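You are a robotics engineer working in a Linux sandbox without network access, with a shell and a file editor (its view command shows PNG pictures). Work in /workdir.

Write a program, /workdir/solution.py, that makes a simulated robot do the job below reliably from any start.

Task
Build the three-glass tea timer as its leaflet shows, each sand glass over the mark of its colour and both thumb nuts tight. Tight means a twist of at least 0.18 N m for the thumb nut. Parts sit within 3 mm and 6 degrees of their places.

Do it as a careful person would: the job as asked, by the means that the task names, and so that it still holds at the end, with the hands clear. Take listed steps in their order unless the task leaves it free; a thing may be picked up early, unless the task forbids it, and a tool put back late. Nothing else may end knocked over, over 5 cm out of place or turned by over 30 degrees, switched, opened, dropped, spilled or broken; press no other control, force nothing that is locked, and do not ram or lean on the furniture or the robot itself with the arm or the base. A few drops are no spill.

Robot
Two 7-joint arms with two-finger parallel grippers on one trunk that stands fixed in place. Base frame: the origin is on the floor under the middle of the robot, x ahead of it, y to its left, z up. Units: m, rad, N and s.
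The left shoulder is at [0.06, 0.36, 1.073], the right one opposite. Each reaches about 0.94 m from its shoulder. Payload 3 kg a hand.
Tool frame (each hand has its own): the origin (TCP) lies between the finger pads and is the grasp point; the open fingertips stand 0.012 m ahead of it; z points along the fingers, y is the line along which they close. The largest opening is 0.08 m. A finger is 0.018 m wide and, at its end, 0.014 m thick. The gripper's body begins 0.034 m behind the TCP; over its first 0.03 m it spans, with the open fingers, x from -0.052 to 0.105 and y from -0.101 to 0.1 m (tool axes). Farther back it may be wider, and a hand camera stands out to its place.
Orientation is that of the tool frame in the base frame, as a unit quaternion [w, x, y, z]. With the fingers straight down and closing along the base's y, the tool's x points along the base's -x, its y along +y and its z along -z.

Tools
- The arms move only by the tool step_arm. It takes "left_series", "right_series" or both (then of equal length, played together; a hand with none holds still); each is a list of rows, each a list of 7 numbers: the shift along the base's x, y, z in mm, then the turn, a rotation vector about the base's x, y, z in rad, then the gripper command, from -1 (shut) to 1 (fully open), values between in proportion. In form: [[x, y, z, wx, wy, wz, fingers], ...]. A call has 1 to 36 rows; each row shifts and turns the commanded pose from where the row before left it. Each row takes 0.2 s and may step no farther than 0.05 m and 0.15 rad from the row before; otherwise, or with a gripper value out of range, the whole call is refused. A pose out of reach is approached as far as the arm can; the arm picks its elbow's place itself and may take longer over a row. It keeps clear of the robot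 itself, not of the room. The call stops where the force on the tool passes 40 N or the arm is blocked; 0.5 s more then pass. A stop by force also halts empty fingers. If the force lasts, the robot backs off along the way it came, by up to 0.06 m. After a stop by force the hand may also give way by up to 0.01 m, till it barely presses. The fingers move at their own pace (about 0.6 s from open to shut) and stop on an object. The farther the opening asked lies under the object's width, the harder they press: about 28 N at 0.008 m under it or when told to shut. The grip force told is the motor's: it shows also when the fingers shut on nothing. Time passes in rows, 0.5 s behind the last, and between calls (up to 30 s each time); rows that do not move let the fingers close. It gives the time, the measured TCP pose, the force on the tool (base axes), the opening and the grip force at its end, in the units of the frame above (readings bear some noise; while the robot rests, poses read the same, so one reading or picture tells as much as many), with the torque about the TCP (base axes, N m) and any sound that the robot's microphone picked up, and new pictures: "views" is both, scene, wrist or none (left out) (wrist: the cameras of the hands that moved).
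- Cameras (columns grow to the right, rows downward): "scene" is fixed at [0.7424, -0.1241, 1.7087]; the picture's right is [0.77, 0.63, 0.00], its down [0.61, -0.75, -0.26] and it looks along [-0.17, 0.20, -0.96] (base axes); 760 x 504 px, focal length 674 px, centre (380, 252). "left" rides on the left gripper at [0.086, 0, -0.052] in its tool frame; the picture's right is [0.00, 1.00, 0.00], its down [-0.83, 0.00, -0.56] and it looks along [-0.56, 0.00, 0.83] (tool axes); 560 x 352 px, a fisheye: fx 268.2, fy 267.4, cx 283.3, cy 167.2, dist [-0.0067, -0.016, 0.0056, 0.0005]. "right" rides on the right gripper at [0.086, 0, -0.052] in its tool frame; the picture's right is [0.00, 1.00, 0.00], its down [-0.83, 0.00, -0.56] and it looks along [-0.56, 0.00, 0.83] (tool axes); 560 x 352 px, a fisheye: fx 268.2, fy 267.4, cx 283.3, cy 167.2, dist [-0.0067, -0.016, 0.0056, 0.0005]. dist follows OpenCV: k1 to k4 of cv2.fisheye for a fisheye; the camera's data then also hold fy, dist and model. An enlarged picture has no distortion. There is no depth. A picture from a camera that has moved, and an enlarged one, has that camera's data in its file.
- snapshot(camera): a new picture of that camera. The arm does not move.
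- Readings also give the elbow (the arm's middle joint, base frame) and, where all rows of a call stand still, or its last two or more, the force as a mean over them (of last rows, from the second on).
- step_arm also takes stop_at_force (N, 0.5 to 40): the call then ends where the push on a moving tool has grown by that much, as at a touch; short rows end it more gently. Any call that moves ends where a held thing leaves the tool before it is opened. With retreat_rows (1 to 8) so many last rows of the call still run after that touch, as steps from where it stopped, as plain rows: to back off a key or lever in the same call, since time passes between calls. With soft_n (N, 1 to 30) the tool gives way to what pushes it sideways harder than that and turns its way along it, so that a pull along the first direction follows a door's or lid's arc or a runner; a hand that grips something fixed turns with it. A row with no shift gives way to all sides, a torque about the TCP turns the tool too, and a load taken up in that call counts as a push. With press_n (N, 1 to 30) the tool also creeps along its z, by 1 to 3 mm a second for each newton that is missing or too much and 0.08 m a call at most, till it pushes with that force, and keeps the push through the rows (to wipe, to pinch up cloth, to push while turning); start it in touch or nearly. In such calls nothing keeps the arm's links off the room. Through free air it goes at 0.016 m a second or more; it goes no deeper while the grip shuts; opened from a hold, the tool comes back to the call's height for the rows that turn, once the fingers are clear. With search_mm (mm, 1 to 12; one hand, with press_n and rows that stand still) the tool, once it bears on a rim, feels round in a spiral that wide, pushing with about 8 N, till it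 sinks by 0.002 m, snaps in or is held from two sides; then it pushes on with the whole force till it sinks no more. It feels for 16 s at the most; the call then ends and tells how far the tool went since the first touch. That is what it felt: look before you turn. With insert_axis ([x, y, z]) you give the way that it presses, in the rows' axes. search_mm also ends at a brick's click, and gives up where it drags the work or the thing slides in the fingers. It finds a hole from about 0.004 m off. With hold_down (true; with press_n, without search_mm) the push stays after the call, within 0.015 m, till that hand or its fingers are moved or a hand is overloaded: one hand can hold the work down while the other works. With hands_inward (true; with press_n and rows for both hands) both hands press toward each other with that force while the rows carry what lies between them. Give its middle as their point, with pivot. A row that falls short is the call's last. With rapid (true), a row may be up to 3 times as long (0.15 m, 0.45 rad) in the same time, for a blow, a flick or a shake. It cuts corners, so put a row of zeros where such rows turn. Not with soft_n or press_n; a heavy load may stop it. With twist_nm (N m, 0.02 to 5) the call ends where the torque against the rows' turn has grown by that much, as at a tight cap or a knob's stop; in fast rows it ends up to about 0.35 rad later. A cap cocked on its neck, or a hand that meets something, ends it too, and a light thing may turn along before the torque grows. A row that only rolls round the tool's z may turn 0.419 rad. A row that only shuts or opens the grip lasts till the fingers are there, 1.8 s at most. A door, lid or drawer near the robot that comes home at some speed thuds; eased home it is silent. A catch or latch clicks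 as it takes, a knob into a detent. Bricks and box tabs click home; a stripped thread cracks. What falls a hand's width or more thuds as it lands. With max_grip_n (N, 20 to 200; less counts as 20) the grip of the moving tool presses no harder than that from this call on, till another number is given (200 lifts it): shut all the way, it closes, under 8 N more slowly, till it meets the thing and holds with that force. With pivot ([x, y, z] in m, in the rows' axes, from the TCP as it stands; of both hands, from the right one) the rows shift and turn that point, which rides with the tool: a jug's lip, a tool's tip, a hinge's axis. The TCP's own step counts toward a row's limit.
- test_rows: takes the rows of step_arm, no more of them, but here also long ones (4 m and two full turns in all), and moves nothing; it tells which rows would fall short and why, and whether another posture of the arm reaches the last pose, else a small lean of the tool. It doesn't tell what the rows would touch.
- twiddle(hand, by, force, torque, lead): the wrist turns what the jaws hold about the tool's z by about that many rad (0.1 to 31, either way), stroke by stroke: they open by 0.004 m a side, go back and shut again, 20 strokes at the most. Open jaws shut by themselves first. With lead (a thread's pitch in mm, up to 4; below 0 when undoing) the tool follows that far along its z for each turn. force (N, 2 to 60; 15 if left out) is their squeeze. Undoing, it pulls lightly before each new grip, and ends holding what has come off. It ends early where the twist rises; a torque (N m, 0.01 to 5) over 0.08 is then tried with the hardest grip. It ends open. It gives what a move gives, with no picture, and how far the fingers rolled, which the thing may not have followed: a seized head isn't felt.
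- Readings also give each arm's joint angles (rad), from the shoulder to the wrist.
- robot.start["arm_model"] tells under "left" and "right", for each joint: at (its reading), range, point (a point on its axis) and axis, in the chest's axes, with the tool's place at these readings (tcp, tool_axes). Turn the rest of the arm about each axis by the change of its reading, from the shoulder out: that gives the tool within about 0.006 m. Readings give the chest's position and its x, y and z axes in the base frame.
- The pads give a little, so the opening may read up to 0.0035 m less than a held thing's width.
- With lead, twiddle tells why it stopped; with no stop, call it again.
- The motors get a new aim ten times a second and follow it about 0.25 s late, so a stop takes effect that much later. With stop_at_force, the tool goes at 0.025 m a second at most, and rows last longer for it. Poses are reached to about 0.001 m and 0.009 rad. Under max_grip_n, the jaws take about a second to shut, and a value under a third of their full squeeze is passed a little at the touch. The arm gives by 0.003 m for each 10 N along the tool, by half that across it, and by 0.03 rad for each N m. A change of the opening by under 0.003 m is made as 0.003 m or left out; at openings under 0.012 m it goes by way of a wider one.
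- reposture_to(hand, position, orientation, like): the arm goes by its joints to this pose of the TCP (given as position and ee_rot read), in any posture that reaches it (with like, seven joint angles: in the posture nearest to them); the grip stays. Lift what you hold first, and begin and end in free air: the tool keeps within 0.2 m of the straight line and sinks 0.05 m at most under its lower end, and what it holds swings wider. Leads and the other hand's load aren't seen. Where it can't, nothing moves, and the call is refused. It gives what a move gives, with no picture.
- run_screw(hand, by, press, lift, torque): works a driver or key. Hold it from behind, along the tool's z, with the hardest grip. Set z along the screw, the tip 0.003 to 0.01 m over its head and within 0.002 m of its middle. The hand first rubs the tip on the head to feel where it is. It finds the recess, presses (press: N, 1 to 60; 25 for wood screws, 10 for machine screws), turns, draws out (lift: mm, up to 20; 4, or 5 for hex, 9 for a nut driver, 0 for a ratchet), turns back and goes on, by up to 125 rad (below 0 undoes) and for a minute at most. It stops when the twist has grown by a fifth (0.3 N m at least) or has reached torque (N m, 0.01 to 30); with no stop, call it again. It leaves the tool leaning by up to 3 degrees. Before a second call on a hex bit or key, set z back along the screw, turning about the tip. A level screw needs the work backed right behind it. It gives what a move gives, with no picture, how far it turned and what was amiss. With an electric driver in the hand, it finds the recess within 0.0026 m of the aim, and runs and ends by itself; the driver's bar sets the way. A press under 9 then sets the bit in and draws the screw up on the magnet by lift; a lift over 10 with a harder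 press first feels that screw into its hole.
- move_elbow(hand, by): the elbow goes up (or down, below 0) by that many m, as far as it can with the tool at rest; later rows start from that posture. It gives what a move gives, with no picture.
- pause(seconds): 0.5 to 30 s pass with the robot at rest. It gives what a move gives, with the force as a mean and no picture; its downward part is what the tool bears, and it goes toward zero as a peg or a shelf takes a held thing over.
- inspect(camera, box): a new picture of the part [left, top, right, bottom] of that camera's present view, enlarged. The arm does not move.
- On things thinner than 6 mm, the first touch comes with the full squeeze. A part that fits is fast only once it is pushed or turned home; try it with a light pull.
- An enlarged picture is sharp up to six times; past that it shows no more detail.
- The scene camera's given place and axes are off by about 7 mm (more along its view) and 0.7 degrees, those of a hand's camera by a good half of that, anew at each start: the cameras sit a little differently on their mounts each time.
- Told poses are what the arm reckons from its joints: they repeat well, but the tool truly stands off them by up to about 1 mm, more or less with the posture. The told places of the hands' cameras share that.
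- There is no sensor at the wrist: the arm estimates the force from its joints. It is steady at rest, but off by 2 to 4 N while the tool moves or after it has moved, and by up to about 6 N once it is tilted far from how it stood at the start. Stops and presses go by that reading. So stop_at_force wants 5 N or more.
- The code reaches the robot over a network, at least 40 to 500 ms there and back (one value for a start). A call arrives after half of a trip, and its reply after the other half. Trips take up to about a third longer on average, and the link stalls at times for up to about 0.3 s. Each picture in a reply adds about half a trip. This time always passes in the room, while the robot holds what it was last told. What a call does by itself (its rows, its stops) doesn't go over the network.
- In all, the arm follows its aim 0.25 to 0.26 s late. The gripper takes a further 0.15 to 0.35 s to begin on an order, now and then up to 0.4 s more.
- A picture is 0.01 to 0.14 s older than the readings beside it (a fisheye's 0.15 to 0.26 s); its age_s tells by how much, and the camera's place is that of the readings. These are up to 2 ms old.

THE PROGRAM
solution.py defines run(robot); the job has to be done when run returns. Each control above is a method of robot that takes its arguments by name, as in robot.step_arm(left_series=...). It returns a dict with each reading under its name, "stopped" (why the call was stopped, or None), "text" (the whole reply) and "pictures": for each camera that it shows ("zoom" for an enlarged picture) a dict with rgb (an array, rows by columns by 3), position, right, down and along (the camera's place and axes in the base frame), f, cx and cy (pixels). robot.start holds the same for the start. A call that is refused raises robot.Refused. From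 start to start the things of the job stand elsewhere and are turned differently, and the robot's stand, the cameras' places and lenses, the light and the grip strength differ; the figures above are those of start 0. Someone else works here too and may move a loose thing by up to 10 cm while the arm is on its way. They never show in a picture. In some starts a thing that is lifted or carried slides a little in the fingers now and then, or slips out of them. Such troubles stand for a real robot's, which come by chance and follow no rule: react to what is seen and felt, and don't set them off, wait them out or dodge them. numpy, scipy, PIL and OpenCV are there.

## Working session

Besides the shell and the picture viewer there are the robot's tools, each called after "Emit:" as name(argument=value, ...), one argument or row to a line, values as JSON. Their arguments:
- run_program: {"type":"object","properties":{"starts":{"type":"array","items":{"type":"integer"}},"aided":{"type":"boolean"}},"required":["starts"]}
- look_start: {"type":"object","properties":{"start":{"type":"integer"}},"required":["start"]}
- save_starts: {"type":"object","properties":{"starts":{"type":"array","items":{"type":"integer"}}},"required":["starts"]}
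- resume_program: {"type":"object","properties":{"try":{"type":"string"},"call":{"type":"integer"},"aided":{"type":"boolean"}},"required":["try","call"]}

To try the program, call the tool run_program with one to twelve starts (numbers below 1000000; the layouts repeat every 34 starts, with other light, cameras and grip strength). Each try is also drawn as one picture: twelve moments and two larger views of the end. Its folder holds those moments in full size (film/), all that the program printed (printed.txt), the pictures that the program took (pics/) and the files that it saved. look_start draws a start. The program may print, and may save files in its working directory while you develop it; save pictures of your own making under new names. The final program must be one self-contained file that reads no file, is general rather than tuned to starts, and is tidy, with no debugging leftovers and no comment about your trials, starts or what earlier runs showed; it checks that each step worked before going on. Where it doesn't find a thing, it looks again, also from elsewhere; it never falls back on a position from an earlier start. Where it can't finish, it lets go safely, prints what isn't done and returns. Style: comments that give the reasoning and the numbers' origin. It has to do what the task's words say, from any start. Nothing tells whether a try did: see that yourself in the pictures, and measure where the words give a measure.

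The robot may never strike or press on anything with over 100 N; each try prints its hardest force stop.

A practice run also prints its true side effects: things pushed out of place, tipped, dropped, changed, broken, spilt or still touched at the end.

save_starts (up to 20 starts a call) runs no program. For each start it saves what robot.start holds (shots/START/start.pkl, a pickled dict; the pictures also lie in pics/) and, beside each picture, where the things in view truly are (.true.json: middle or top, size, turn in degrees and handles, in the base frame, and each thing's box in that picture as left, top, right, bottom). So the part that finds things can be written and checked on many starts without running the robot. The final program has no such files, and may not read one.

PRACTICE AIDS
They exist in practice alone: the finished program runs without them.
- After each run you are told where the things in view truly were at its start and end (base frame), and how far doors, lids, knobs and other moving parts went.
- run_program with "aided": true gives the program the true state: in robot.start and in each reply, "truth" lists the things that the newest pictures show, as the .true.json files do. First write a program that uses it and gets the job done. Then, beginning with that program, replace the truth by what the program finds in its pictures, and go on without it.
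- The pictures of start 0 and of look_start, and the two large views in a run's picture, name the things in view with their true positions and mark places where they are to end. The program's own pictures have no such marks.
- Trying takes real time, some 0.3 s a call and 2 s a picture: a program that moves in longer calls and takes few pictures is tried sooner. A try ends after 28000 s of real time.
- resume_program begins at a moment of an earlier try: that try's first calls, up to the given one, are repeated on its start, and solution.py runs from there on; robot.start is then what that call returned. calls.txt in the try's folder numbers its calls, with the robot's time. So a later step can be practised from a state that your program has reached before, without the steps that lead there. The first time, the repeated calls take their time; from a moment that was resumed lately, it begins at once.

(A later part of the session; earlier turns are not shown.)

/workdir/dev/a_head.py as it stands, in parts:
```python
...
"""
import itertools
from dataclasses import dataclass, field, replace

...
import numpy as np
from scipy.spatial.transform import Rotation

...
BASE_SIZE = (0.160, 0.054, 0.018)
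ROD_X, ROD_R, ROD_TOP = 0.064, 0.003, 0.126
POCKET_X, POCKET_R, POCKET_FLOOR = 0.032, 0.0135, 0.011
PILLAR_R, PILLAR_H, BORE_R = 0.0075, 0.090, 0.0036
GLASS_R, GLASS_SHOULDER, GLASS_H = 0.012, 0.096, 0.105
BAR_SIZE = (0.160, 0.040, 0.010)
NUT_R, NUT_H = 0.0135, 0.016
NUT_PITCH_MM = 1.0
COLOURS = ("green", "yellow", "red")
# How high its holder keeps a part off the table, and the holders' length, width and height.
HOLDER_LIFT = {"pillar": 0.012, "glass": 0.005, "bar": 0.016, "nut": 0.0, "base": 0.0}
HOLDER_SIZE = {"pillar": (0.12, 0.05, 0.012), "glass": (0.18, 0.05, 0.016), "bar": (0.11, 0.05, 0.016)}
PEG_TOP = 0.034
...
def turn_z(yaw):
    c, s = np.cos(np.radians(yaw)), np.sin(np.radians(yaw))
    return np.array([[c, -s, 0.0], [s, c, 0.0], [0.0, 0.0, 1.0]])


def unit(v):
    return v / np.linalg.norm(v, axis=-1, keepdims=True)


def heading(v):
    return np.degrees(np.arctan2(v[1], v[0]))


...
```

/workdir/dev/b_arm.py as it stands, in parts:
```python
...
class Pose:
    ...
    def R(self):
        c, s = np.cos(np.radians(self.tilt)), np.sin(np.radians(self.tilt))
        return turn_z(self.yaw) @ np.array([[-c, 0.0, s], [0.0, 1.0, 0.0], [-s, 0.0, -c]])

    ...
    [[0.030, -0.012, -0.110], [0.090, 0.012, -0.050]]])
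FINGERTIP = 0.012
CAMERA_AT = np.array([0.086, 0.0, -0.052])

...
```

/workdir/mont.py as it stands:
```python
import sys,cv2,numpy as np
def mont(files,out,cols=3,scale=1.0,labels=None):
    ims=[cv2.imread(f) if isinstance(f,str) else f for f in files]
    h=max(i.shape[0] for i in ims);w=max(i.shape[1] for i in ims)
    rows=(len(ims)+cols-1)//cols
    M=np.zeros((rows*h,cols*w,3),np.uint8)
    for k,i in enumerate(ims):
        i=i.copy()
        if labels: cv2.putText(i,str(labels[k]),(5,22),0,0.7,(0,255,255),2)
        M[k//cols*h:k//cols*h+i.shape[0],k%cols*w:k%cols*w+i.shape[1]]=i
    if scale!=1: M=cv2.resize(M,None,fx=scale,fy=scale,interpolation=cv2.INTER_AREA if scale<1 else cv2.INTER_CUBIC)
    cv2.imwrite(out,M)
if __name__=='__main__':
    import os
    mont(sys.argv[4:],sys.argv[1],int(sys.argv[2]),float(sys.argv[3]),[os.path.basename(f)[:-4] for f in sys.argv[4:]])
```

View /workdir/tmp/m1.png

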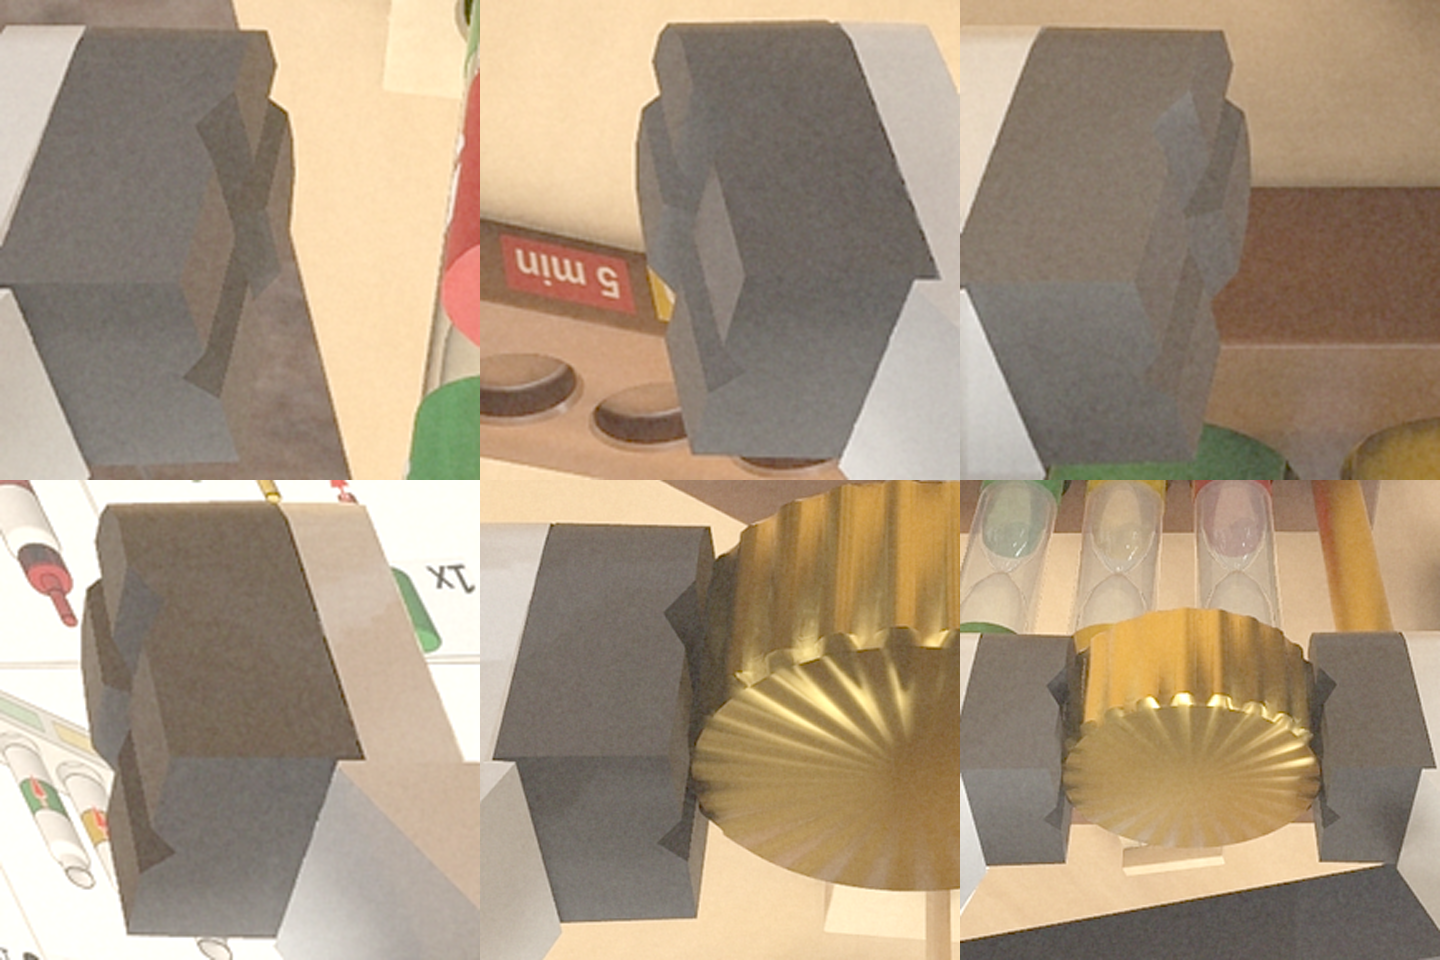

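```bash
cd /workdir; df -h . | tail -1; du -sh runs; python3 - <<'E'
import cv2,numpy as np,pickle
from mont import mont
ims=[]
for s in (14,26):
    d=pickle.load(open(f'runs/011_start{s}/data.pkl','rb'))
    ims+=[np.ascontiguousarray(v['pic']['rgb'][:,:,::-1]) for v in d['views'] if v['tag']=='survey']
print({k:(v if k!='rgb' else v.shape) for k,v in d['views'][0]['pic'].items()})
print({k:(v if k!='rgb' else v.shape) for k,v in d['views'][7]['pic'].items()})
mont(ims,'tmp/m1.png',3,0.9)
E
```

```text
/dev/vda        252G  1.9G   80G   3% /
400M	runs
{'position': array([0.3286, 0.2808, 1.1725]), 'right': array([-1.7e-03,  1.0e+00,  9.0e-04]), 'down': array([0.9427, 0.0013, 0.3335]), 'along': array([ 0.3335,  0.0014, -0.9427]), 'f': 268.2, 'cx': 283.3, 'cy': 167.2, 'fy': 267.4, 'dist': array([-0.0067, -0.016 ,  0.0056,  0.0005]), 'model': 'fisheye', 'age_s': 0.227, 'rgb': (352, 560, 3)}
{'position': array([0.6149, 0.1396, 0.9829]), 'right': array([ 3.688e-01,  9.295e-01, -8.000e-04]), 'down': array([ 0.7686, -0.3045,  0.5626]), 'along': array([ 0.5227, -0.2081, -0.8267]), 'f': 415.1, 'cx': 280.5, 'cy': 322.2, 'age_s': 0.238, 'rgb': (560, 560, 3)}
```

View /workdir/tmp/m1.png

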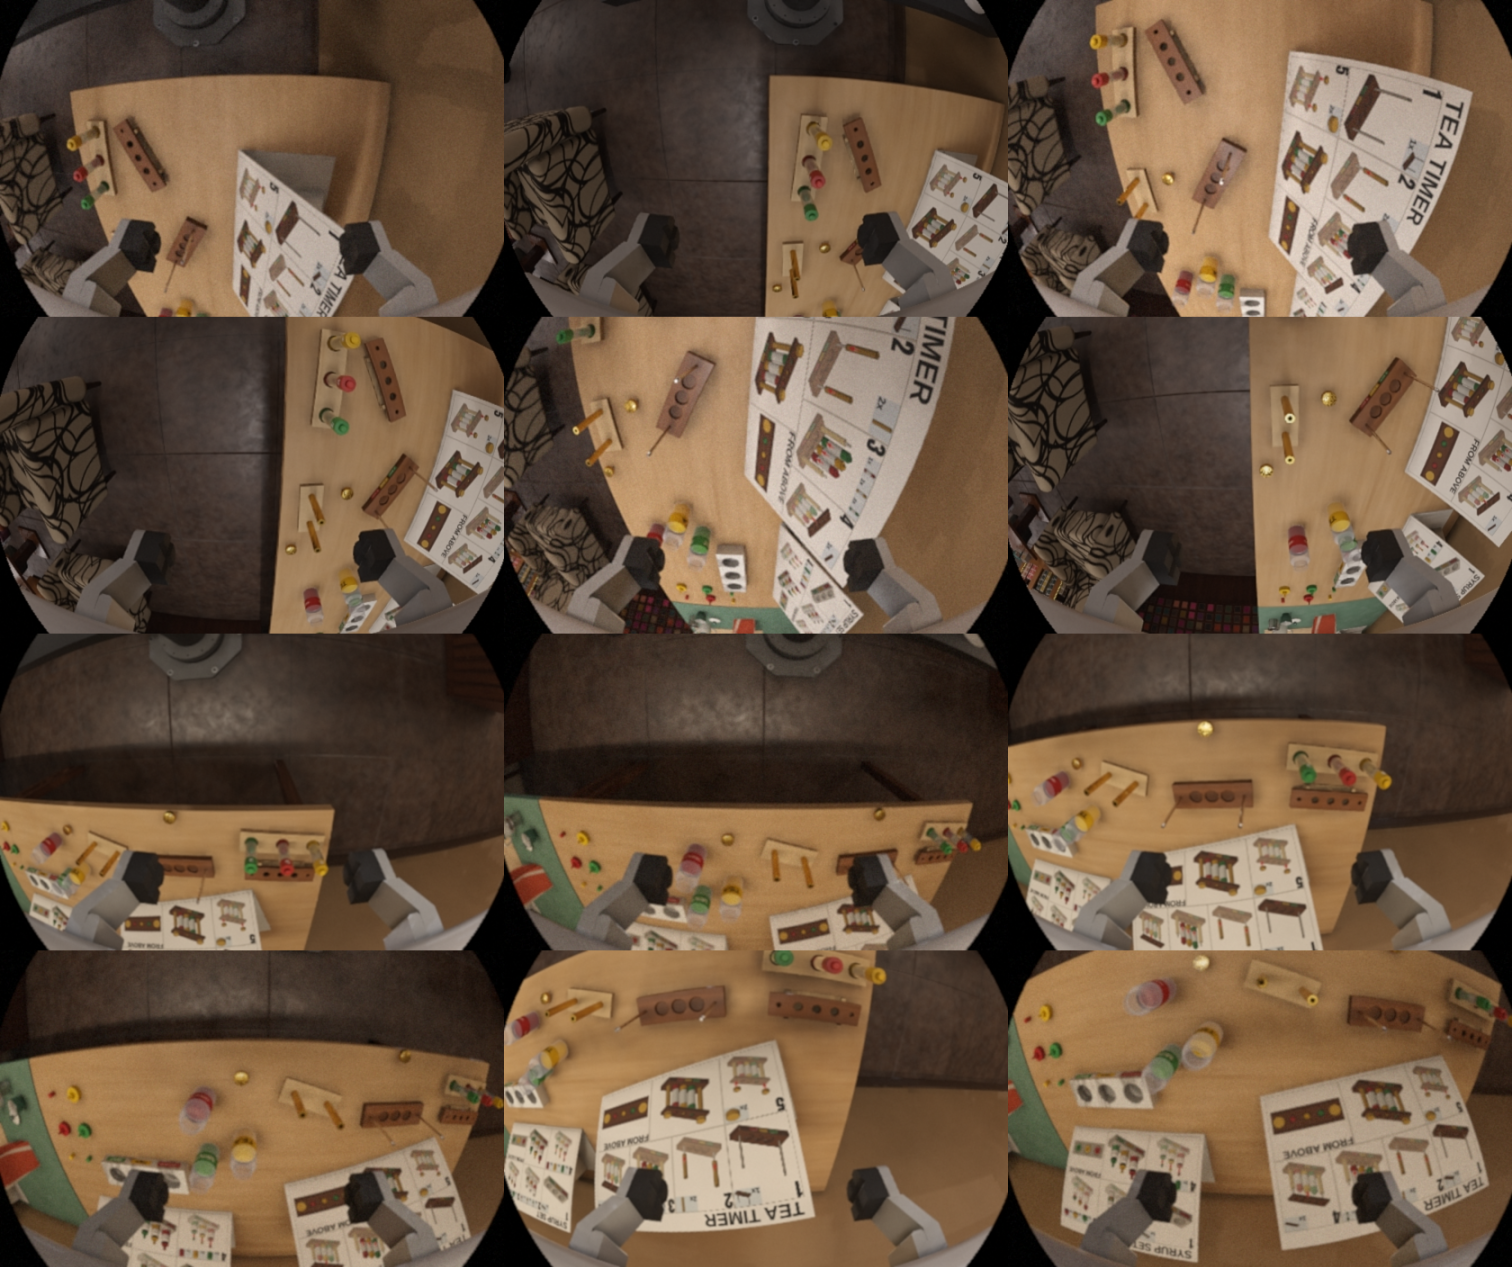

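```bash
cd /workdir; python3 - <<'E'
import cv2,numpy as np,pickle
from mont import mont
np.set_printoptions(suppress=True,precision=4,linewidth=200)
ims=[]
for i in range(34):
    st=pickle.load(open(f'shots/{i}/start.pkl','rb'))
    for h in ('left','right'):
        p=st['pictures'][h]; m=st['arm_model'][h]; A=np.array(m['tool_axes']); C=np.array(st['chest axes'])
        if i%6==0: print(i,h,(p['position']-st[h+'_position'])@(A@C).T, p['along']@(A@C).T,p['right']@(A@C).T,p['f'],p['cx'],p['cy'],p['dist'],st['chest position'])
    ims.append(np.ascontiguousarray(st['pictures']['left']['rgb'][:,:,::-1]))
mont(ims[:30],'tmp/m1.png',5,0.55)
E
```

```text
0 left [ 0.0868 -0.0002 -0.0527] [-0.5623  0.0012  0.8269] [ 0.0007  1.     -0.001 ] 268.2 283.3 167.2 [-0.0067 -0.016   0.0056  0.0005] [0.0001, 0.0, 1.0729]
0 right [ 0.0863  0.0006 -0.0517] [-0.5623  0.0015  0.827 ] [ 0.0004  1.     -0.0015] 268.2 283.3 167.2 [-0.0067 -0.016   0.0056  0.0005] [0.0001, 0.0, 1.0729]
6 left [ 0.087  -0.001  -0.0524] [-0.5614 -0.0014  0.8276] [-0.0025  1.      0.    ] 268.2 283.3 167.2 [-0.0067 -0.016   0.0056  0.0005] [-0.0, 0.0001, 1.073]
6 right [ 0.0864  0.0004 -0.0515] [-0.5614 -0.0012  0.8275] [-0.0021  1.      0.    ] 268.2 283.3 167.2 [-0.0067 -0.016   0.0056  0.0005] [-0.0, 0.0001, 1.073]
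12 left [ 0.0865  0.001  -0.0527] [-0.563  -0.0006  0.8265] [-0.0009  1.      0.0001] 268.2 283.3 167.2 [-0.0067 -0.016   0.0056  0.0005] [-0.0, -0.0, 1.0731]
12 right [ 0.0858 -0.0005 -0.0516] [-0.5632 -0.0006  0.8263] [-0.001   1.      0.0001] 268.2 283.3 167.2 [-0.0067 -0.016   0.0056  0.0005] [-0.0, -0.0, 1.0731]
18 left [ 0.0874  0.0004 -0.0527] [-0.5633 -0.001   0.8263] [0.0002 1.     0.0012] 268.2 283.3 167.2 [-0.0067 -0.016   0.0056  0.0005] [-0.0002, -0.0001, 1.0729]
18 right [ 0.086  -0.0003 -0.0517] [-0.5634 -0.0009  0.8262] [0.0005 1.     0.0013] 268.2 283.3 167.2 [-0.0067 -0.016   0.0056  0.0005] [-0.0002, -0.0001, 1.0729]
24 left [ 0.0851  0.0004 -0.0527] [-0.5632 -0.0008  0.8263] [0.0006 1.     0.0013] 268.2 283.3 167.2 [-0.0067 -0.016   0.0056  0.0005] [0.0, -0.0001, 1.073]
24 right [ 0.0866 -0.0003 -0.0517] [-0.5631 -0.0008  0.8264] [0.0007 1.     0.0014] 268.2 283.3 167.2 [-0.0067 -0.016   0.0056  0.0005] [0.0, -0.0001, 1.073]
30 left [ 0.0869  0.001  -0.0526] [-0.5625 -0.0001  0.8269] [0.0002 1.     0.0001] 268.2 283.3 167.2 [-0.0067 -0.016   0.0056  0.0005] [-0.0, 0.0001, 1.0731]
30 right [ 0.0864 -0.0002 -0.0516] [-0.5624 -0.0002  0.8269] [-0.      1.      0.0001] 268.2 283.3 167.2 [-0.0067 -0.016   0.0056  0.0005] [-0.0, 0.0001, 1.0731]
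```

View /workdir/tmp/m1.png

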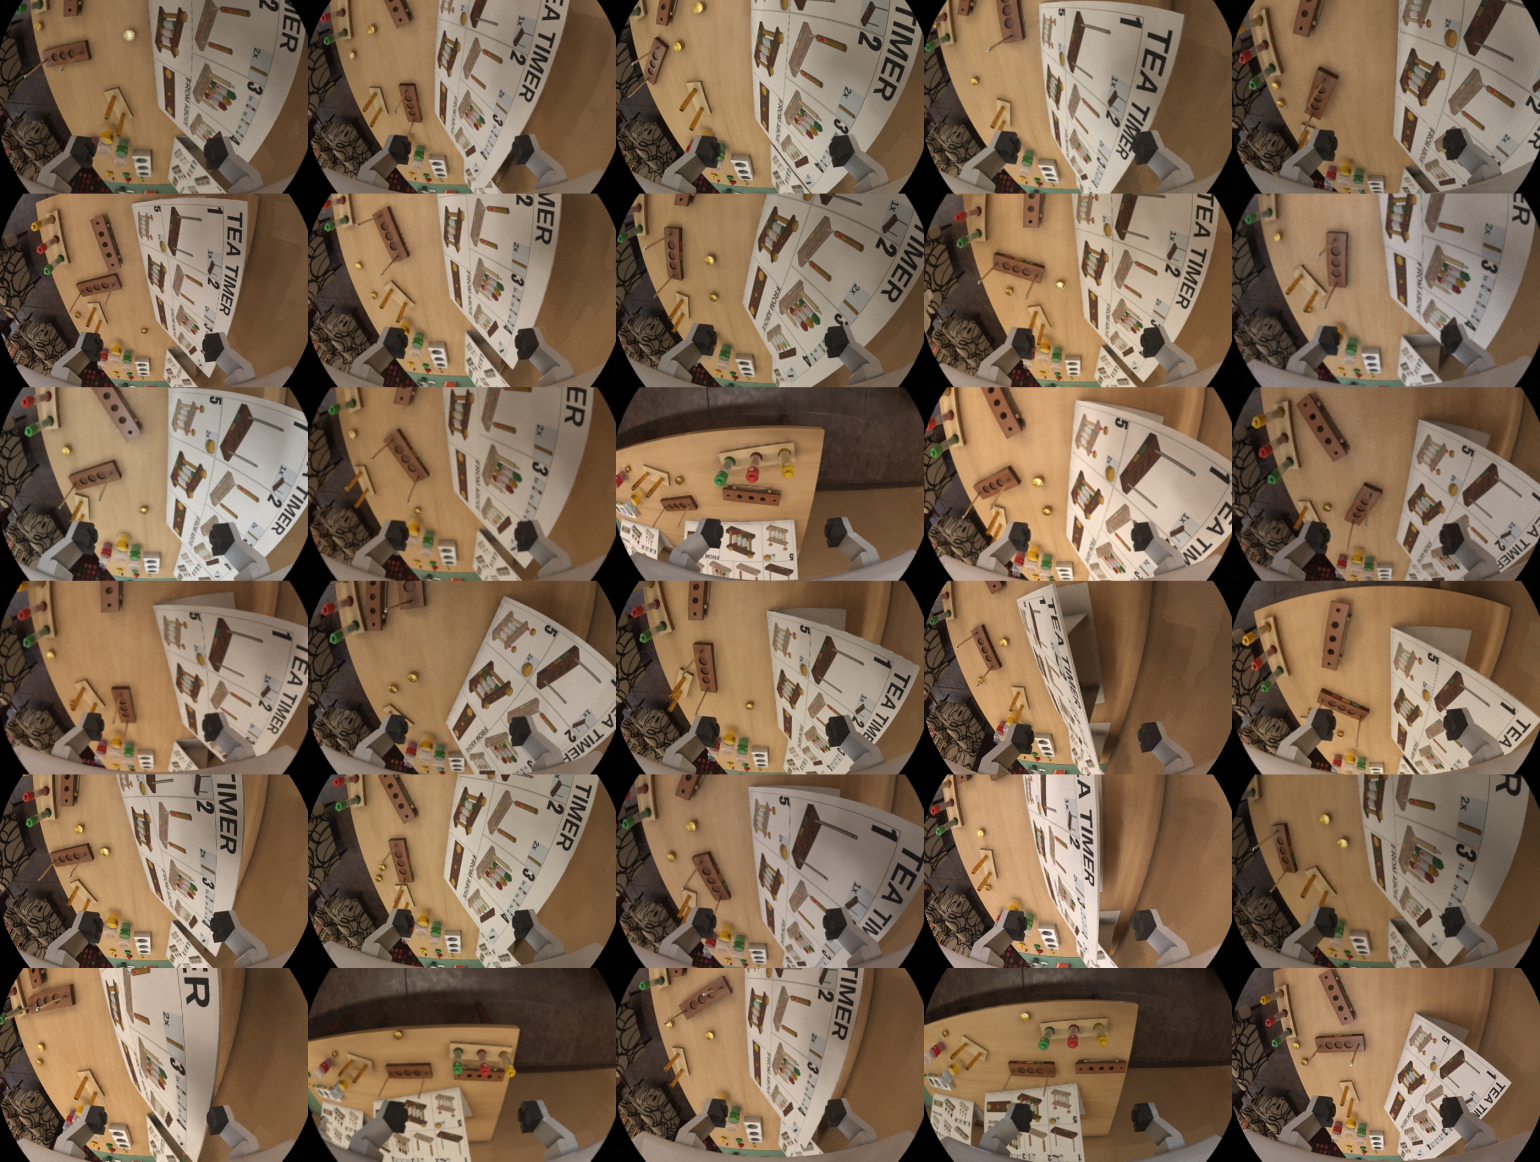

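```bash
cd /workdir; cat > dev/c_parts.py <<'E'


# ---------------------------------------------------------------------------- the parts
def ring(radius, z, x=0.0, count=40):
    a = np.linspace(0, 2 * np.pi, count, endpoint=False)
    return np.c_[x + radius * np.cos(a), radius * np.sin(a), np.full(count, z)]


def cylinder(radius, low, high, chamfer, x=0.0):
    return np.vstack([ring(radius - chamfer, low, x), ring(radius, low + chamfer, x),
                      ring(radius, high - chamfer, x), ring(radius - chamfer, high, x)])


def block(low, high, chamfer=0.0):
    corners = np.array(list(itertools.product(*zip(low, high))), float)
    inward = np.sign(corners.mean(axis=0) - corners) * chamfer
    return np.vstack([corners + inward * keep for keep in 1 - np.eye(3)])


def slab(size, chamfer):
    return block((-size[0] / 2, -size[1] / 2, 0), (size[0] / 2, size[1] / 2, size[2]), chamfer)


class Solid:
    """A convex piece of a part. Its outline in a picture is the hull of its corners. Its
    stuff tells which colour lies inside that outline; a hole is a flat ring and hides nothing."""

    def __init__(self, corners, stuff):
        self.corners, self.stuff = corners, stuff
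        self.planes = None if stuff == "hole" else np.unique(ConvexHull(corners).equations.round(7), axis=0)

    def hides(self, eye, points):
        """Which of the points lie behind or inside the solid, seen from the eye (own axes)."""
        normals, offsets = self.planes[:, :3], self.planes[:, 3]
        outside = normals @ eye + offsets - 0.0005      # grown a little: edges right beside it are unsafe too
        rate = (points - eye) @ normals.T
        share = -outside / np.where(np.abs(rate) < 1e-12, 1e-12, rate)
        enters = np.where(rate < 0, share, 0.0).max(axis=1)
        leaves = np.where(rate >= 0, share, 1.0).min(axis=1)
        return enters < np.minimum(leaves, 1.0)


@functools.lru_cache(maxsize=None)
def solids_of(kind, colour=""):
    if kind == "base":
        solids = [Solid(slab(BASE_SIZE, WOOD_CHAMFER), "walnut")]
        solids += [Solid(ring(POCKET_R, BASE_SIZE[2], k * POCKET_X), "hole") for k in (-1, 0, 1)]
        for x in (-ROD_X, ROD_X):
            solids += [Solid(cylinder(ROD_R, BASE_SIZE[2], ROD_TOP - THREAD_LENGTH, 0.0, x), "mirror"),
                       Solid(cylinder(ROD_R, ROD_TOP - THREAD_LENGTH, ROD_TOP, 0.0008, x), "steel")]
        return solids
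    if kind == "bar":
        return [Solid(slab(BAR_SIZE, WOOD_CHAMFER), "walnut")] + [
            Solid(ring(radius, BAR_SIZE[2] - 0.001, x), "hole") for x, radius in BAR_HOLES]
    if kind == "pillar":
        return [Solid(cylinder(PILLAR_R, 0.0, PILLAR_H, 0.0006), "brass"),
                Solid(ring(BORE_R, PILLAR_H), "hole")]
    if kind == "glass":
        return [Solid(cylinder(GLASS_R, 0.0, GLASS_CAPS[0], 0.001), colour),
                Solid(cylinder(GLASS_R - 0.001, GLASS_CAPS[0], GLASS_CAPS[1], 0.0), "mirror"),
                Solid(cylinder(GLASS_R, GLASS_CAPS[1], GLASS_SHOULDER, 0.001), colour),
                Solid(cylinder(NUB_R, GLASS_SHOULDER, GLASS_H, 0.0012), colour)]
    if kind == "nut":
        return [Solid(cylinder(NUT_R, NUT_COLLAR, NUT_H, 0.0006), "brass")]
    return [Solid(block((0, 0, 0), (FINGER_WIDTH, FINGER_DEPTH, 0.05)), "mirror")]


@dataclass(eq=False)
class Part:
    kind: str
    p: np.ndarray                   # the middle of its underside
    R: np.ndarray = field(default_factory=lambda: np.eye(3))
    colour: str = ""
    seat: float = None              # where along the base it is fitted, once it is

    @property
    def name(self):
        return f"{self.colour} {self.kind}".strip()

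    @property
    def yaw(self):
        return heading(self.R[:, 0])

    @property
    def lean(self):
        return np.degrees(np.arccos(np.clip(self.R[2, 2], -1, 1)))

    @property
    def solids(self):
        return solids_of(self.kind, self.colour)

    def point(self, x=0.0, y=0.0, z=0.0):
        return self.p + self.R @ [x, y, z]

    def corners(self):
        return self.p + np.vstack([solid.corners for solid in self.solids]) @ self.R.T

    def hides(self, eye, points, but=None):
        hidden = np.zeros(len(points), bool)
        for solid in self.solids:
            if solid is not but and solid.planes is not None:
                hidden |= solid.hides((eye - self.p) @ self.R, (points - self.p) @ self.R)
        return hidden
E
cat > dev/e_see.py <<'E'


# ---------------------------------------------------------------------------- pictures
def ramp(value, low, high):
    return np.clip((value - low) / (high - low), 0, 1)


class View:
    """A hand camera's picture. Projections take in the hand's present calibration."""

    def __init__(self, arm, picture):
        self.arm, self.picture = arm, picture
        self.rgb = picture["rgb"].astype(np.float32)
        self.told_eye = np.array(picture["position"], float)
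        axes = np.array([picture["right"], picture["down"], picture["along"]], float)
        self.told_axes = Rotation.from_matrix(axes).as_matrix()
        # The tool's pose follows from the camera's, which is told with more digits.
        self.tool_R = self.told_axes.T @ CAMERA_AXES
        self.tool_p = self.told_eye - self.tool_R @ CAMERA_AT
        self.opening = arm["width"]
        self.maps = {}

    @property
    def eye(self):
        return self.told_eye + self.arm.camera_error[:3] @ self.told_axes

    @property
    def axes(self):
        return Rotation.from_rotvec(self.arm.camera_error[3:]).as_matrix().T @ self.told_axes

    def pixels(self, points):
        return lens_pixels(self.picture, (points - self.eye) @ self.axes.T)

    def shows(self, pixels, border=2):
        rows, columns = self.rgb.shape[:2]
        u, v = pixels[..., 0], pixels[..., 1]
        return (u > border) & (u < columns - 1 - border) & (v > border) & (v < rows - 1 - border)

    def fingers(self):
        """Both fingers as things that hide others."""
        half = self.opening / 2
        return [Part("finger", self.tool_p + self.tool_R @ [-FINGER_WIDTH / 2, y, FINGERTIP - 0.05], self.tool_R)
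                for y in (half, -half - FINGER_DEPTH)]

    def likeness(self, stuff):
        """How much each pixel looks like the stuff, 0 to 1. Colours are taken as log ratios
        to the table's, which takes out the light and the camera's colour cast."""
        if stuff not in self.maps:
            log = np.log((cv2.GaussianBlur(self.rgb, (0, 0), 0.8) + 6) / (self.arm.table_colour + 6))
            self.maps[stuff] = LIKENESS[stuff](
                bright=log[..., :2].mean(axis=2), blue=log[..., 2] - log[..., :2].mean(axis=2),
                green=log[..., 1] - log[..., 0]).astype(np.float32)
        return self.maps[stuff]


LIKENESS = {
    "walnut": lambda bright, blue, green: ramp(-bright - 2 * green, 0.2, 1.2) * ramp(blue, -0.45, -0.25),
    "brass": lambda bright, blue, green: ramp(-blue, 0.1, 0.6) * ramp(-np.abs(green), -0.5, -0.3),
    "yellow": lambda bright, blue, green: ramp(-blue, 0.3, 1.0) * ramp(-np.abs(green), -0.5, -0.3),
    "red": lambda bright, blue, green: ramp(-green, 0.3, 0.9),
    "green": lambda bright, blue, green: ramp(green, 0.35, 0.9),
    "steel": lambda bright, blue, green: ramp(blue, 0.05, 0.5),
    "black": lambda bright, blue, green: ramp(-bright, 0.3, 1.0) * ramp(blue, 0.1, 0.4),
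    "hole": lambda bright, blue, green: ramp(-bright, 0.0, 2.5),
}


def lens_pixels(lens, rays):
    """Pixels of rays given in camera axes, for a pinhole or an OpenCV fisheye."""
    across = np.maximum(np.hypot(rays[..., 0], rays[..., 1]), 1e-9)
    if lens.get("model") == "fisheye":
        angle = np.arctan2(across, rays[..., 2])
        radius = angle * np.polyval([*lens["dist"][::-1], 1.0], np.minimum(angle, 1.3) ** 2)
    else:
        radius = across / np.maximum(rays[..., 2], 1e-6)
    focal = np.array([lens["f"], lens.get("fy", lens["f"])])
    # The told centre counts from the picture's corner, array indices from a pixel's middle.
    return rays[..., :2] * (radius / across)[..., None] * focal + [lens["cx"] - 0.5, lens["cy"] - 0.5]


def sample(image, pixels):
    flat = np.clip(pixels, -5, 5000).reshape(-1, 2).astype(np.float32)
    padded = np.resize(flat, (-(-len(flat) // 1024), 1024, 2))      # remap takes only so long a side
    values = cv2.remap(image, padded, None, cv2.INTER_LINEAR, borderMode=cv2.BORDER_REPLICATE)
    return values.reshape(-1, *image.shape[2:])[:len(flat)].reshape(pixels.shape[:-1] + image.shape[2:])


# ---------------------------------------------------------------------------- edge fitting
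@dataclass
class Outline:
    """Points along the edges that one solid should show in one view."""
    view: View
    stuff: str
    points: np.ndarray
    normals: np.ndarray     # outward, in the picture


def outlines(view, part, others=(), spacing=5.0):
    eye, axes, found = view.eye, view.axes, []
    for solid in part.solids:
        corners = part.p + solid.corners @ part.R.T
        rays = (corners - eye) @ axes.T
        if solid.stuff == "mirror" or rays[:, 2].min() < 0.005:
            continue
        flat = rays[:, :2] / rays[:, 2:]
        order = cv2.convexHull(flat.astype(np.float32), returnPoints=False)[:, 0]
        order = np.r_[order, order[0]]
        run = np.r_[0, np.cumsum(np.linalg.norm(np.diff(flat[order], axis=0), axis=1))]
        at = np.arange(0, run[-1], spacing / view.picture["f"])
        side = np.searchsorted(run, at, side="right") - 1
        a, b = corners[order[side]], corners[order[side + 1]]
        points = a + (b - a) * ((at - run[side]) / (run[side + 1] - run[side]))[:, None]
        pixels = view.pixels(points)
        along = unit(view.pixels(points + 1e-4 * unit(b - a)) - pixels)
        keep = view.shows(pixels, 5) & ~part.hides(eye, points, but=solid if solid.planes is not None else part.solids[0])
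        for other in [*others, *view.fingers()]:
            keep &= ~other.hides(eye, points)
        if keep.any():
            found.append(Outline(view, solid.stuff, points[keep], along[keep, ::-1] * [1, -1]))
    return found


def pixel_gradient(view, points, normals):
    """How far an edge moves along its normal, in pixels, for a shift of its point."""
    pixels = view.pixels(points)
    return np.stack([((view.pixels(points + 1e-4 * axis) - pixels) * normals).sum(axis=1) / 1e-4
                     for axis in np.eye(3)], axis=1)


def find_edges(outline, reach):
    """For each outline point: how far out along the normal the picture's edge lies, in
    pixels, and how sure that is (0 to 1)."""
    view, normals = outline.view, outline.normals
    offsets = np.arange(-int(reach) - 3, int(reach) + 4)
    line = view.pixels(outline.points)[:, None] + offsets[:, None] * normals[:, None]
    band = line[None] + np.array([-1.5, 0, 1.5])[:, None, None, None] * (normals[:, None, ::-1] * [1, -1])
    colour = sample(view.rgb, band).mean(axis=0)
    like = sample(view.likeness(outline.stuff), band).mean(axis=0)
    step = np.linalg.norm(colour[:, 2:] - colour[:, :-2], axis=2) / (colour.mean(axis=(1, 2)) + 20)[:, None]
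    # An edge of the part has its stuff on the inner side only.
    fall = like[:, :-6] - like[:, 6:]
    peaks = (step[:, 2:-2] >= step[:, 1:-3]) & (step[:, 2:-2] > step[:, 3:-1])
    merit = peaks * ramp(fall, 0.02, 0.3) * ramp(step[:, 2:-2], 0.02, 0.3)
    best = np.argmax(merit * np.exp(-0.5 * (offsets[3:-3] / (0.8 * reach)) ** 2), axis=1)
    rows = np.arange(len(best))
    before, at, after = (step[rows, best + 1 + k] for k in range(3))
    between = np.clip(0.5 * (before - after) / np.minimum(before - 2 * at + after, -1e-6), -0.5, 0.5)
    return offsets[3:-3][best] + between, merit[rows, best]


def moved(part, change, pivot, frame):
    """The part after a shift and a turn about the pivot, both given in the frame's axes."""
    turn = Rotation.from_rotvec(frame @ change[3:]).as_matrix()
    return replace(part, p=pivot + turn @ (part.p - pivot) + frame @ change[:3], R=turn @ part.R)
E
python3 - <<'E'
s=open('/workdir/dev/a_head.py').read()
s=s.replace("import itertools\n","import functools\nimport itertools\n").replace("from scipy.spatial.transform","from scipy.spatial import ConvexHull\nfrom scipy.spatial.transform")
s=s.replace("NUT_PITCH_MM = 1.0\n","""NUT_PITCH_MM = 1.0
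WOOD_CHAMFER, THREAD_LENGTH, NUB_R, NUT_COLLAR = 0.001, 0.012, 0.0055, 0.004
GLASS_CAPS = (0.014, 0.072)
BAR_HOLES = [(-ROD_X, 0.0036), (-POCKET_X, 0.0065), (0.0, 0.0065), (POCKET_X, 0.0065), (ROD_X, 0.0036)]
""")
open('/workdir/dev/a_head.py','w').write(s)
s=open('/workdir/dev/b_arm.py').read()
s=s.replace("FINGERTIP = 0.012\nCAMERA_AT = np.array([0.086, 0.0, -0.052])","""FINGERTIP, FINGER_WIDTH, FINGER_DEPTH = 0.012, 0.018, 0.017
# The camera's place and its right, down and along in tool axes, as its pictures tell them.
CAMERA_AT = np.array([0.0864, 0.0, -0.052])
CAMERA_AXES = np.array([[0.0, 1.0, 0.0], [-0.8268, 0.0, -0.5625], [-0.5625, 0.0, 0.8268]])""")
open('/workdir/dev/b_arm.py','w').write(s)
E
cat > dev/off.py <<'E'
"""offline helpers"""
import pickle, glob, json, sys, os, numpy as np, cv2
sys.path.insert(0,'/workdir')
from mont import mont
np.set_printoptions(suppress=True,precision=4,linewidth=220)
MODS=[m for m in ['a_head','b_arm','c_parts','d_bench','e_see','f_find','g_plan','h_job'] if os.path.exists(f'/workdir/dev/{m}.py')]
for _m in MODS: exec(compile(open(f'/workdir/dev/{_m}.py').read(),_m,'exec'))
class FakeArm:
    def __init__(s,name): s.name=name; s.camera_error=np.zeros(6); s.table_colour=None; s.w=0.08
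    def __getitem__(s,k): return s.w
def draw(view,parts,scale=1,others=(),gamma=0.7,col=(0,255,0)):
    im=(np.clip(view.rgb[:,:,::-1]/255,0,1)**gamma*255).astype(np.uint8).copy()
    im=cv2.resize(im,None,fx=scale,fy=scale,interpolation=cv2.INTER_CUBIC)
    for p in parts:
        for o in outlines(view,p,[q for q in list(parts)+list(others) if q is not p]):
            for u in view.pixels(o.points): cv2.circle(im,tuple(np.round(((u+.5)*scale-.5)*16).astype(int)),12,col,-1,cv2.LINE_AA,4)
    return im
E
cat > tmp/c1.py <<'E'
exec(open('/workdir/dev/off.py').read())
ims=[]
for s in (1,14,16,26):
    d=pickle.load(open(f'runs/011_start{s}/data.pkl','rb'))
    B=d['truth']['timer base'][0]; base=Part('base',np.array([*B['centre'][:2],0.73]),turn_z(B['yaw']))
    arms={h:FakeArm(h) for h in ('left','right')}
    for v in d['views']:
        a=arms[v['hand']]; a.w=v['st'][v['hand']+'_width']; V=View(a,v['pic'])
        if v['tag']=='calib' and s==14: ims.append(draw(V,[base]))
        if v['tag']=='fingers' and s==14: ims.append(draw(V,[]))
        if s==14: print(V.tool_p-v['st'][v['hand']+'_position'])
mont(ims,'tmp/m1.png',4,0.7)
E
python3 tmp/c1.py
```

```text
[-0.     -0.0008  0.0008]
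[-0.0002  0.0004 -0.0003]
[-0.0002 -0.0009  0.0008]
[-0.0003  0.0004 -0.0006]
[-0.0002 -0.001   0.0006]
[-0.0003  0.0003 -0.0005]
[-0.0002 -0.0011  0.0006]
[ 0.0001 -0.0008  0.0005]
[ 0.     -0.0007  0.0004]
[-0.0004 -0.0008  0.0005]
[ 0.0001 -0.0008  0.0007]
[ 0.0001 -0.0008  0.0007]
[-0.0003  0.0005 -0.0008]
[-0.0001  0.0005 -0.0002]
[-0.0003  0.0003 -0.0005]
[-0.0001  0.0007 -0.0003]
[-0.0003  0.0006 -0.0007]
[-0.0003  0.0005 -0.0007]
```

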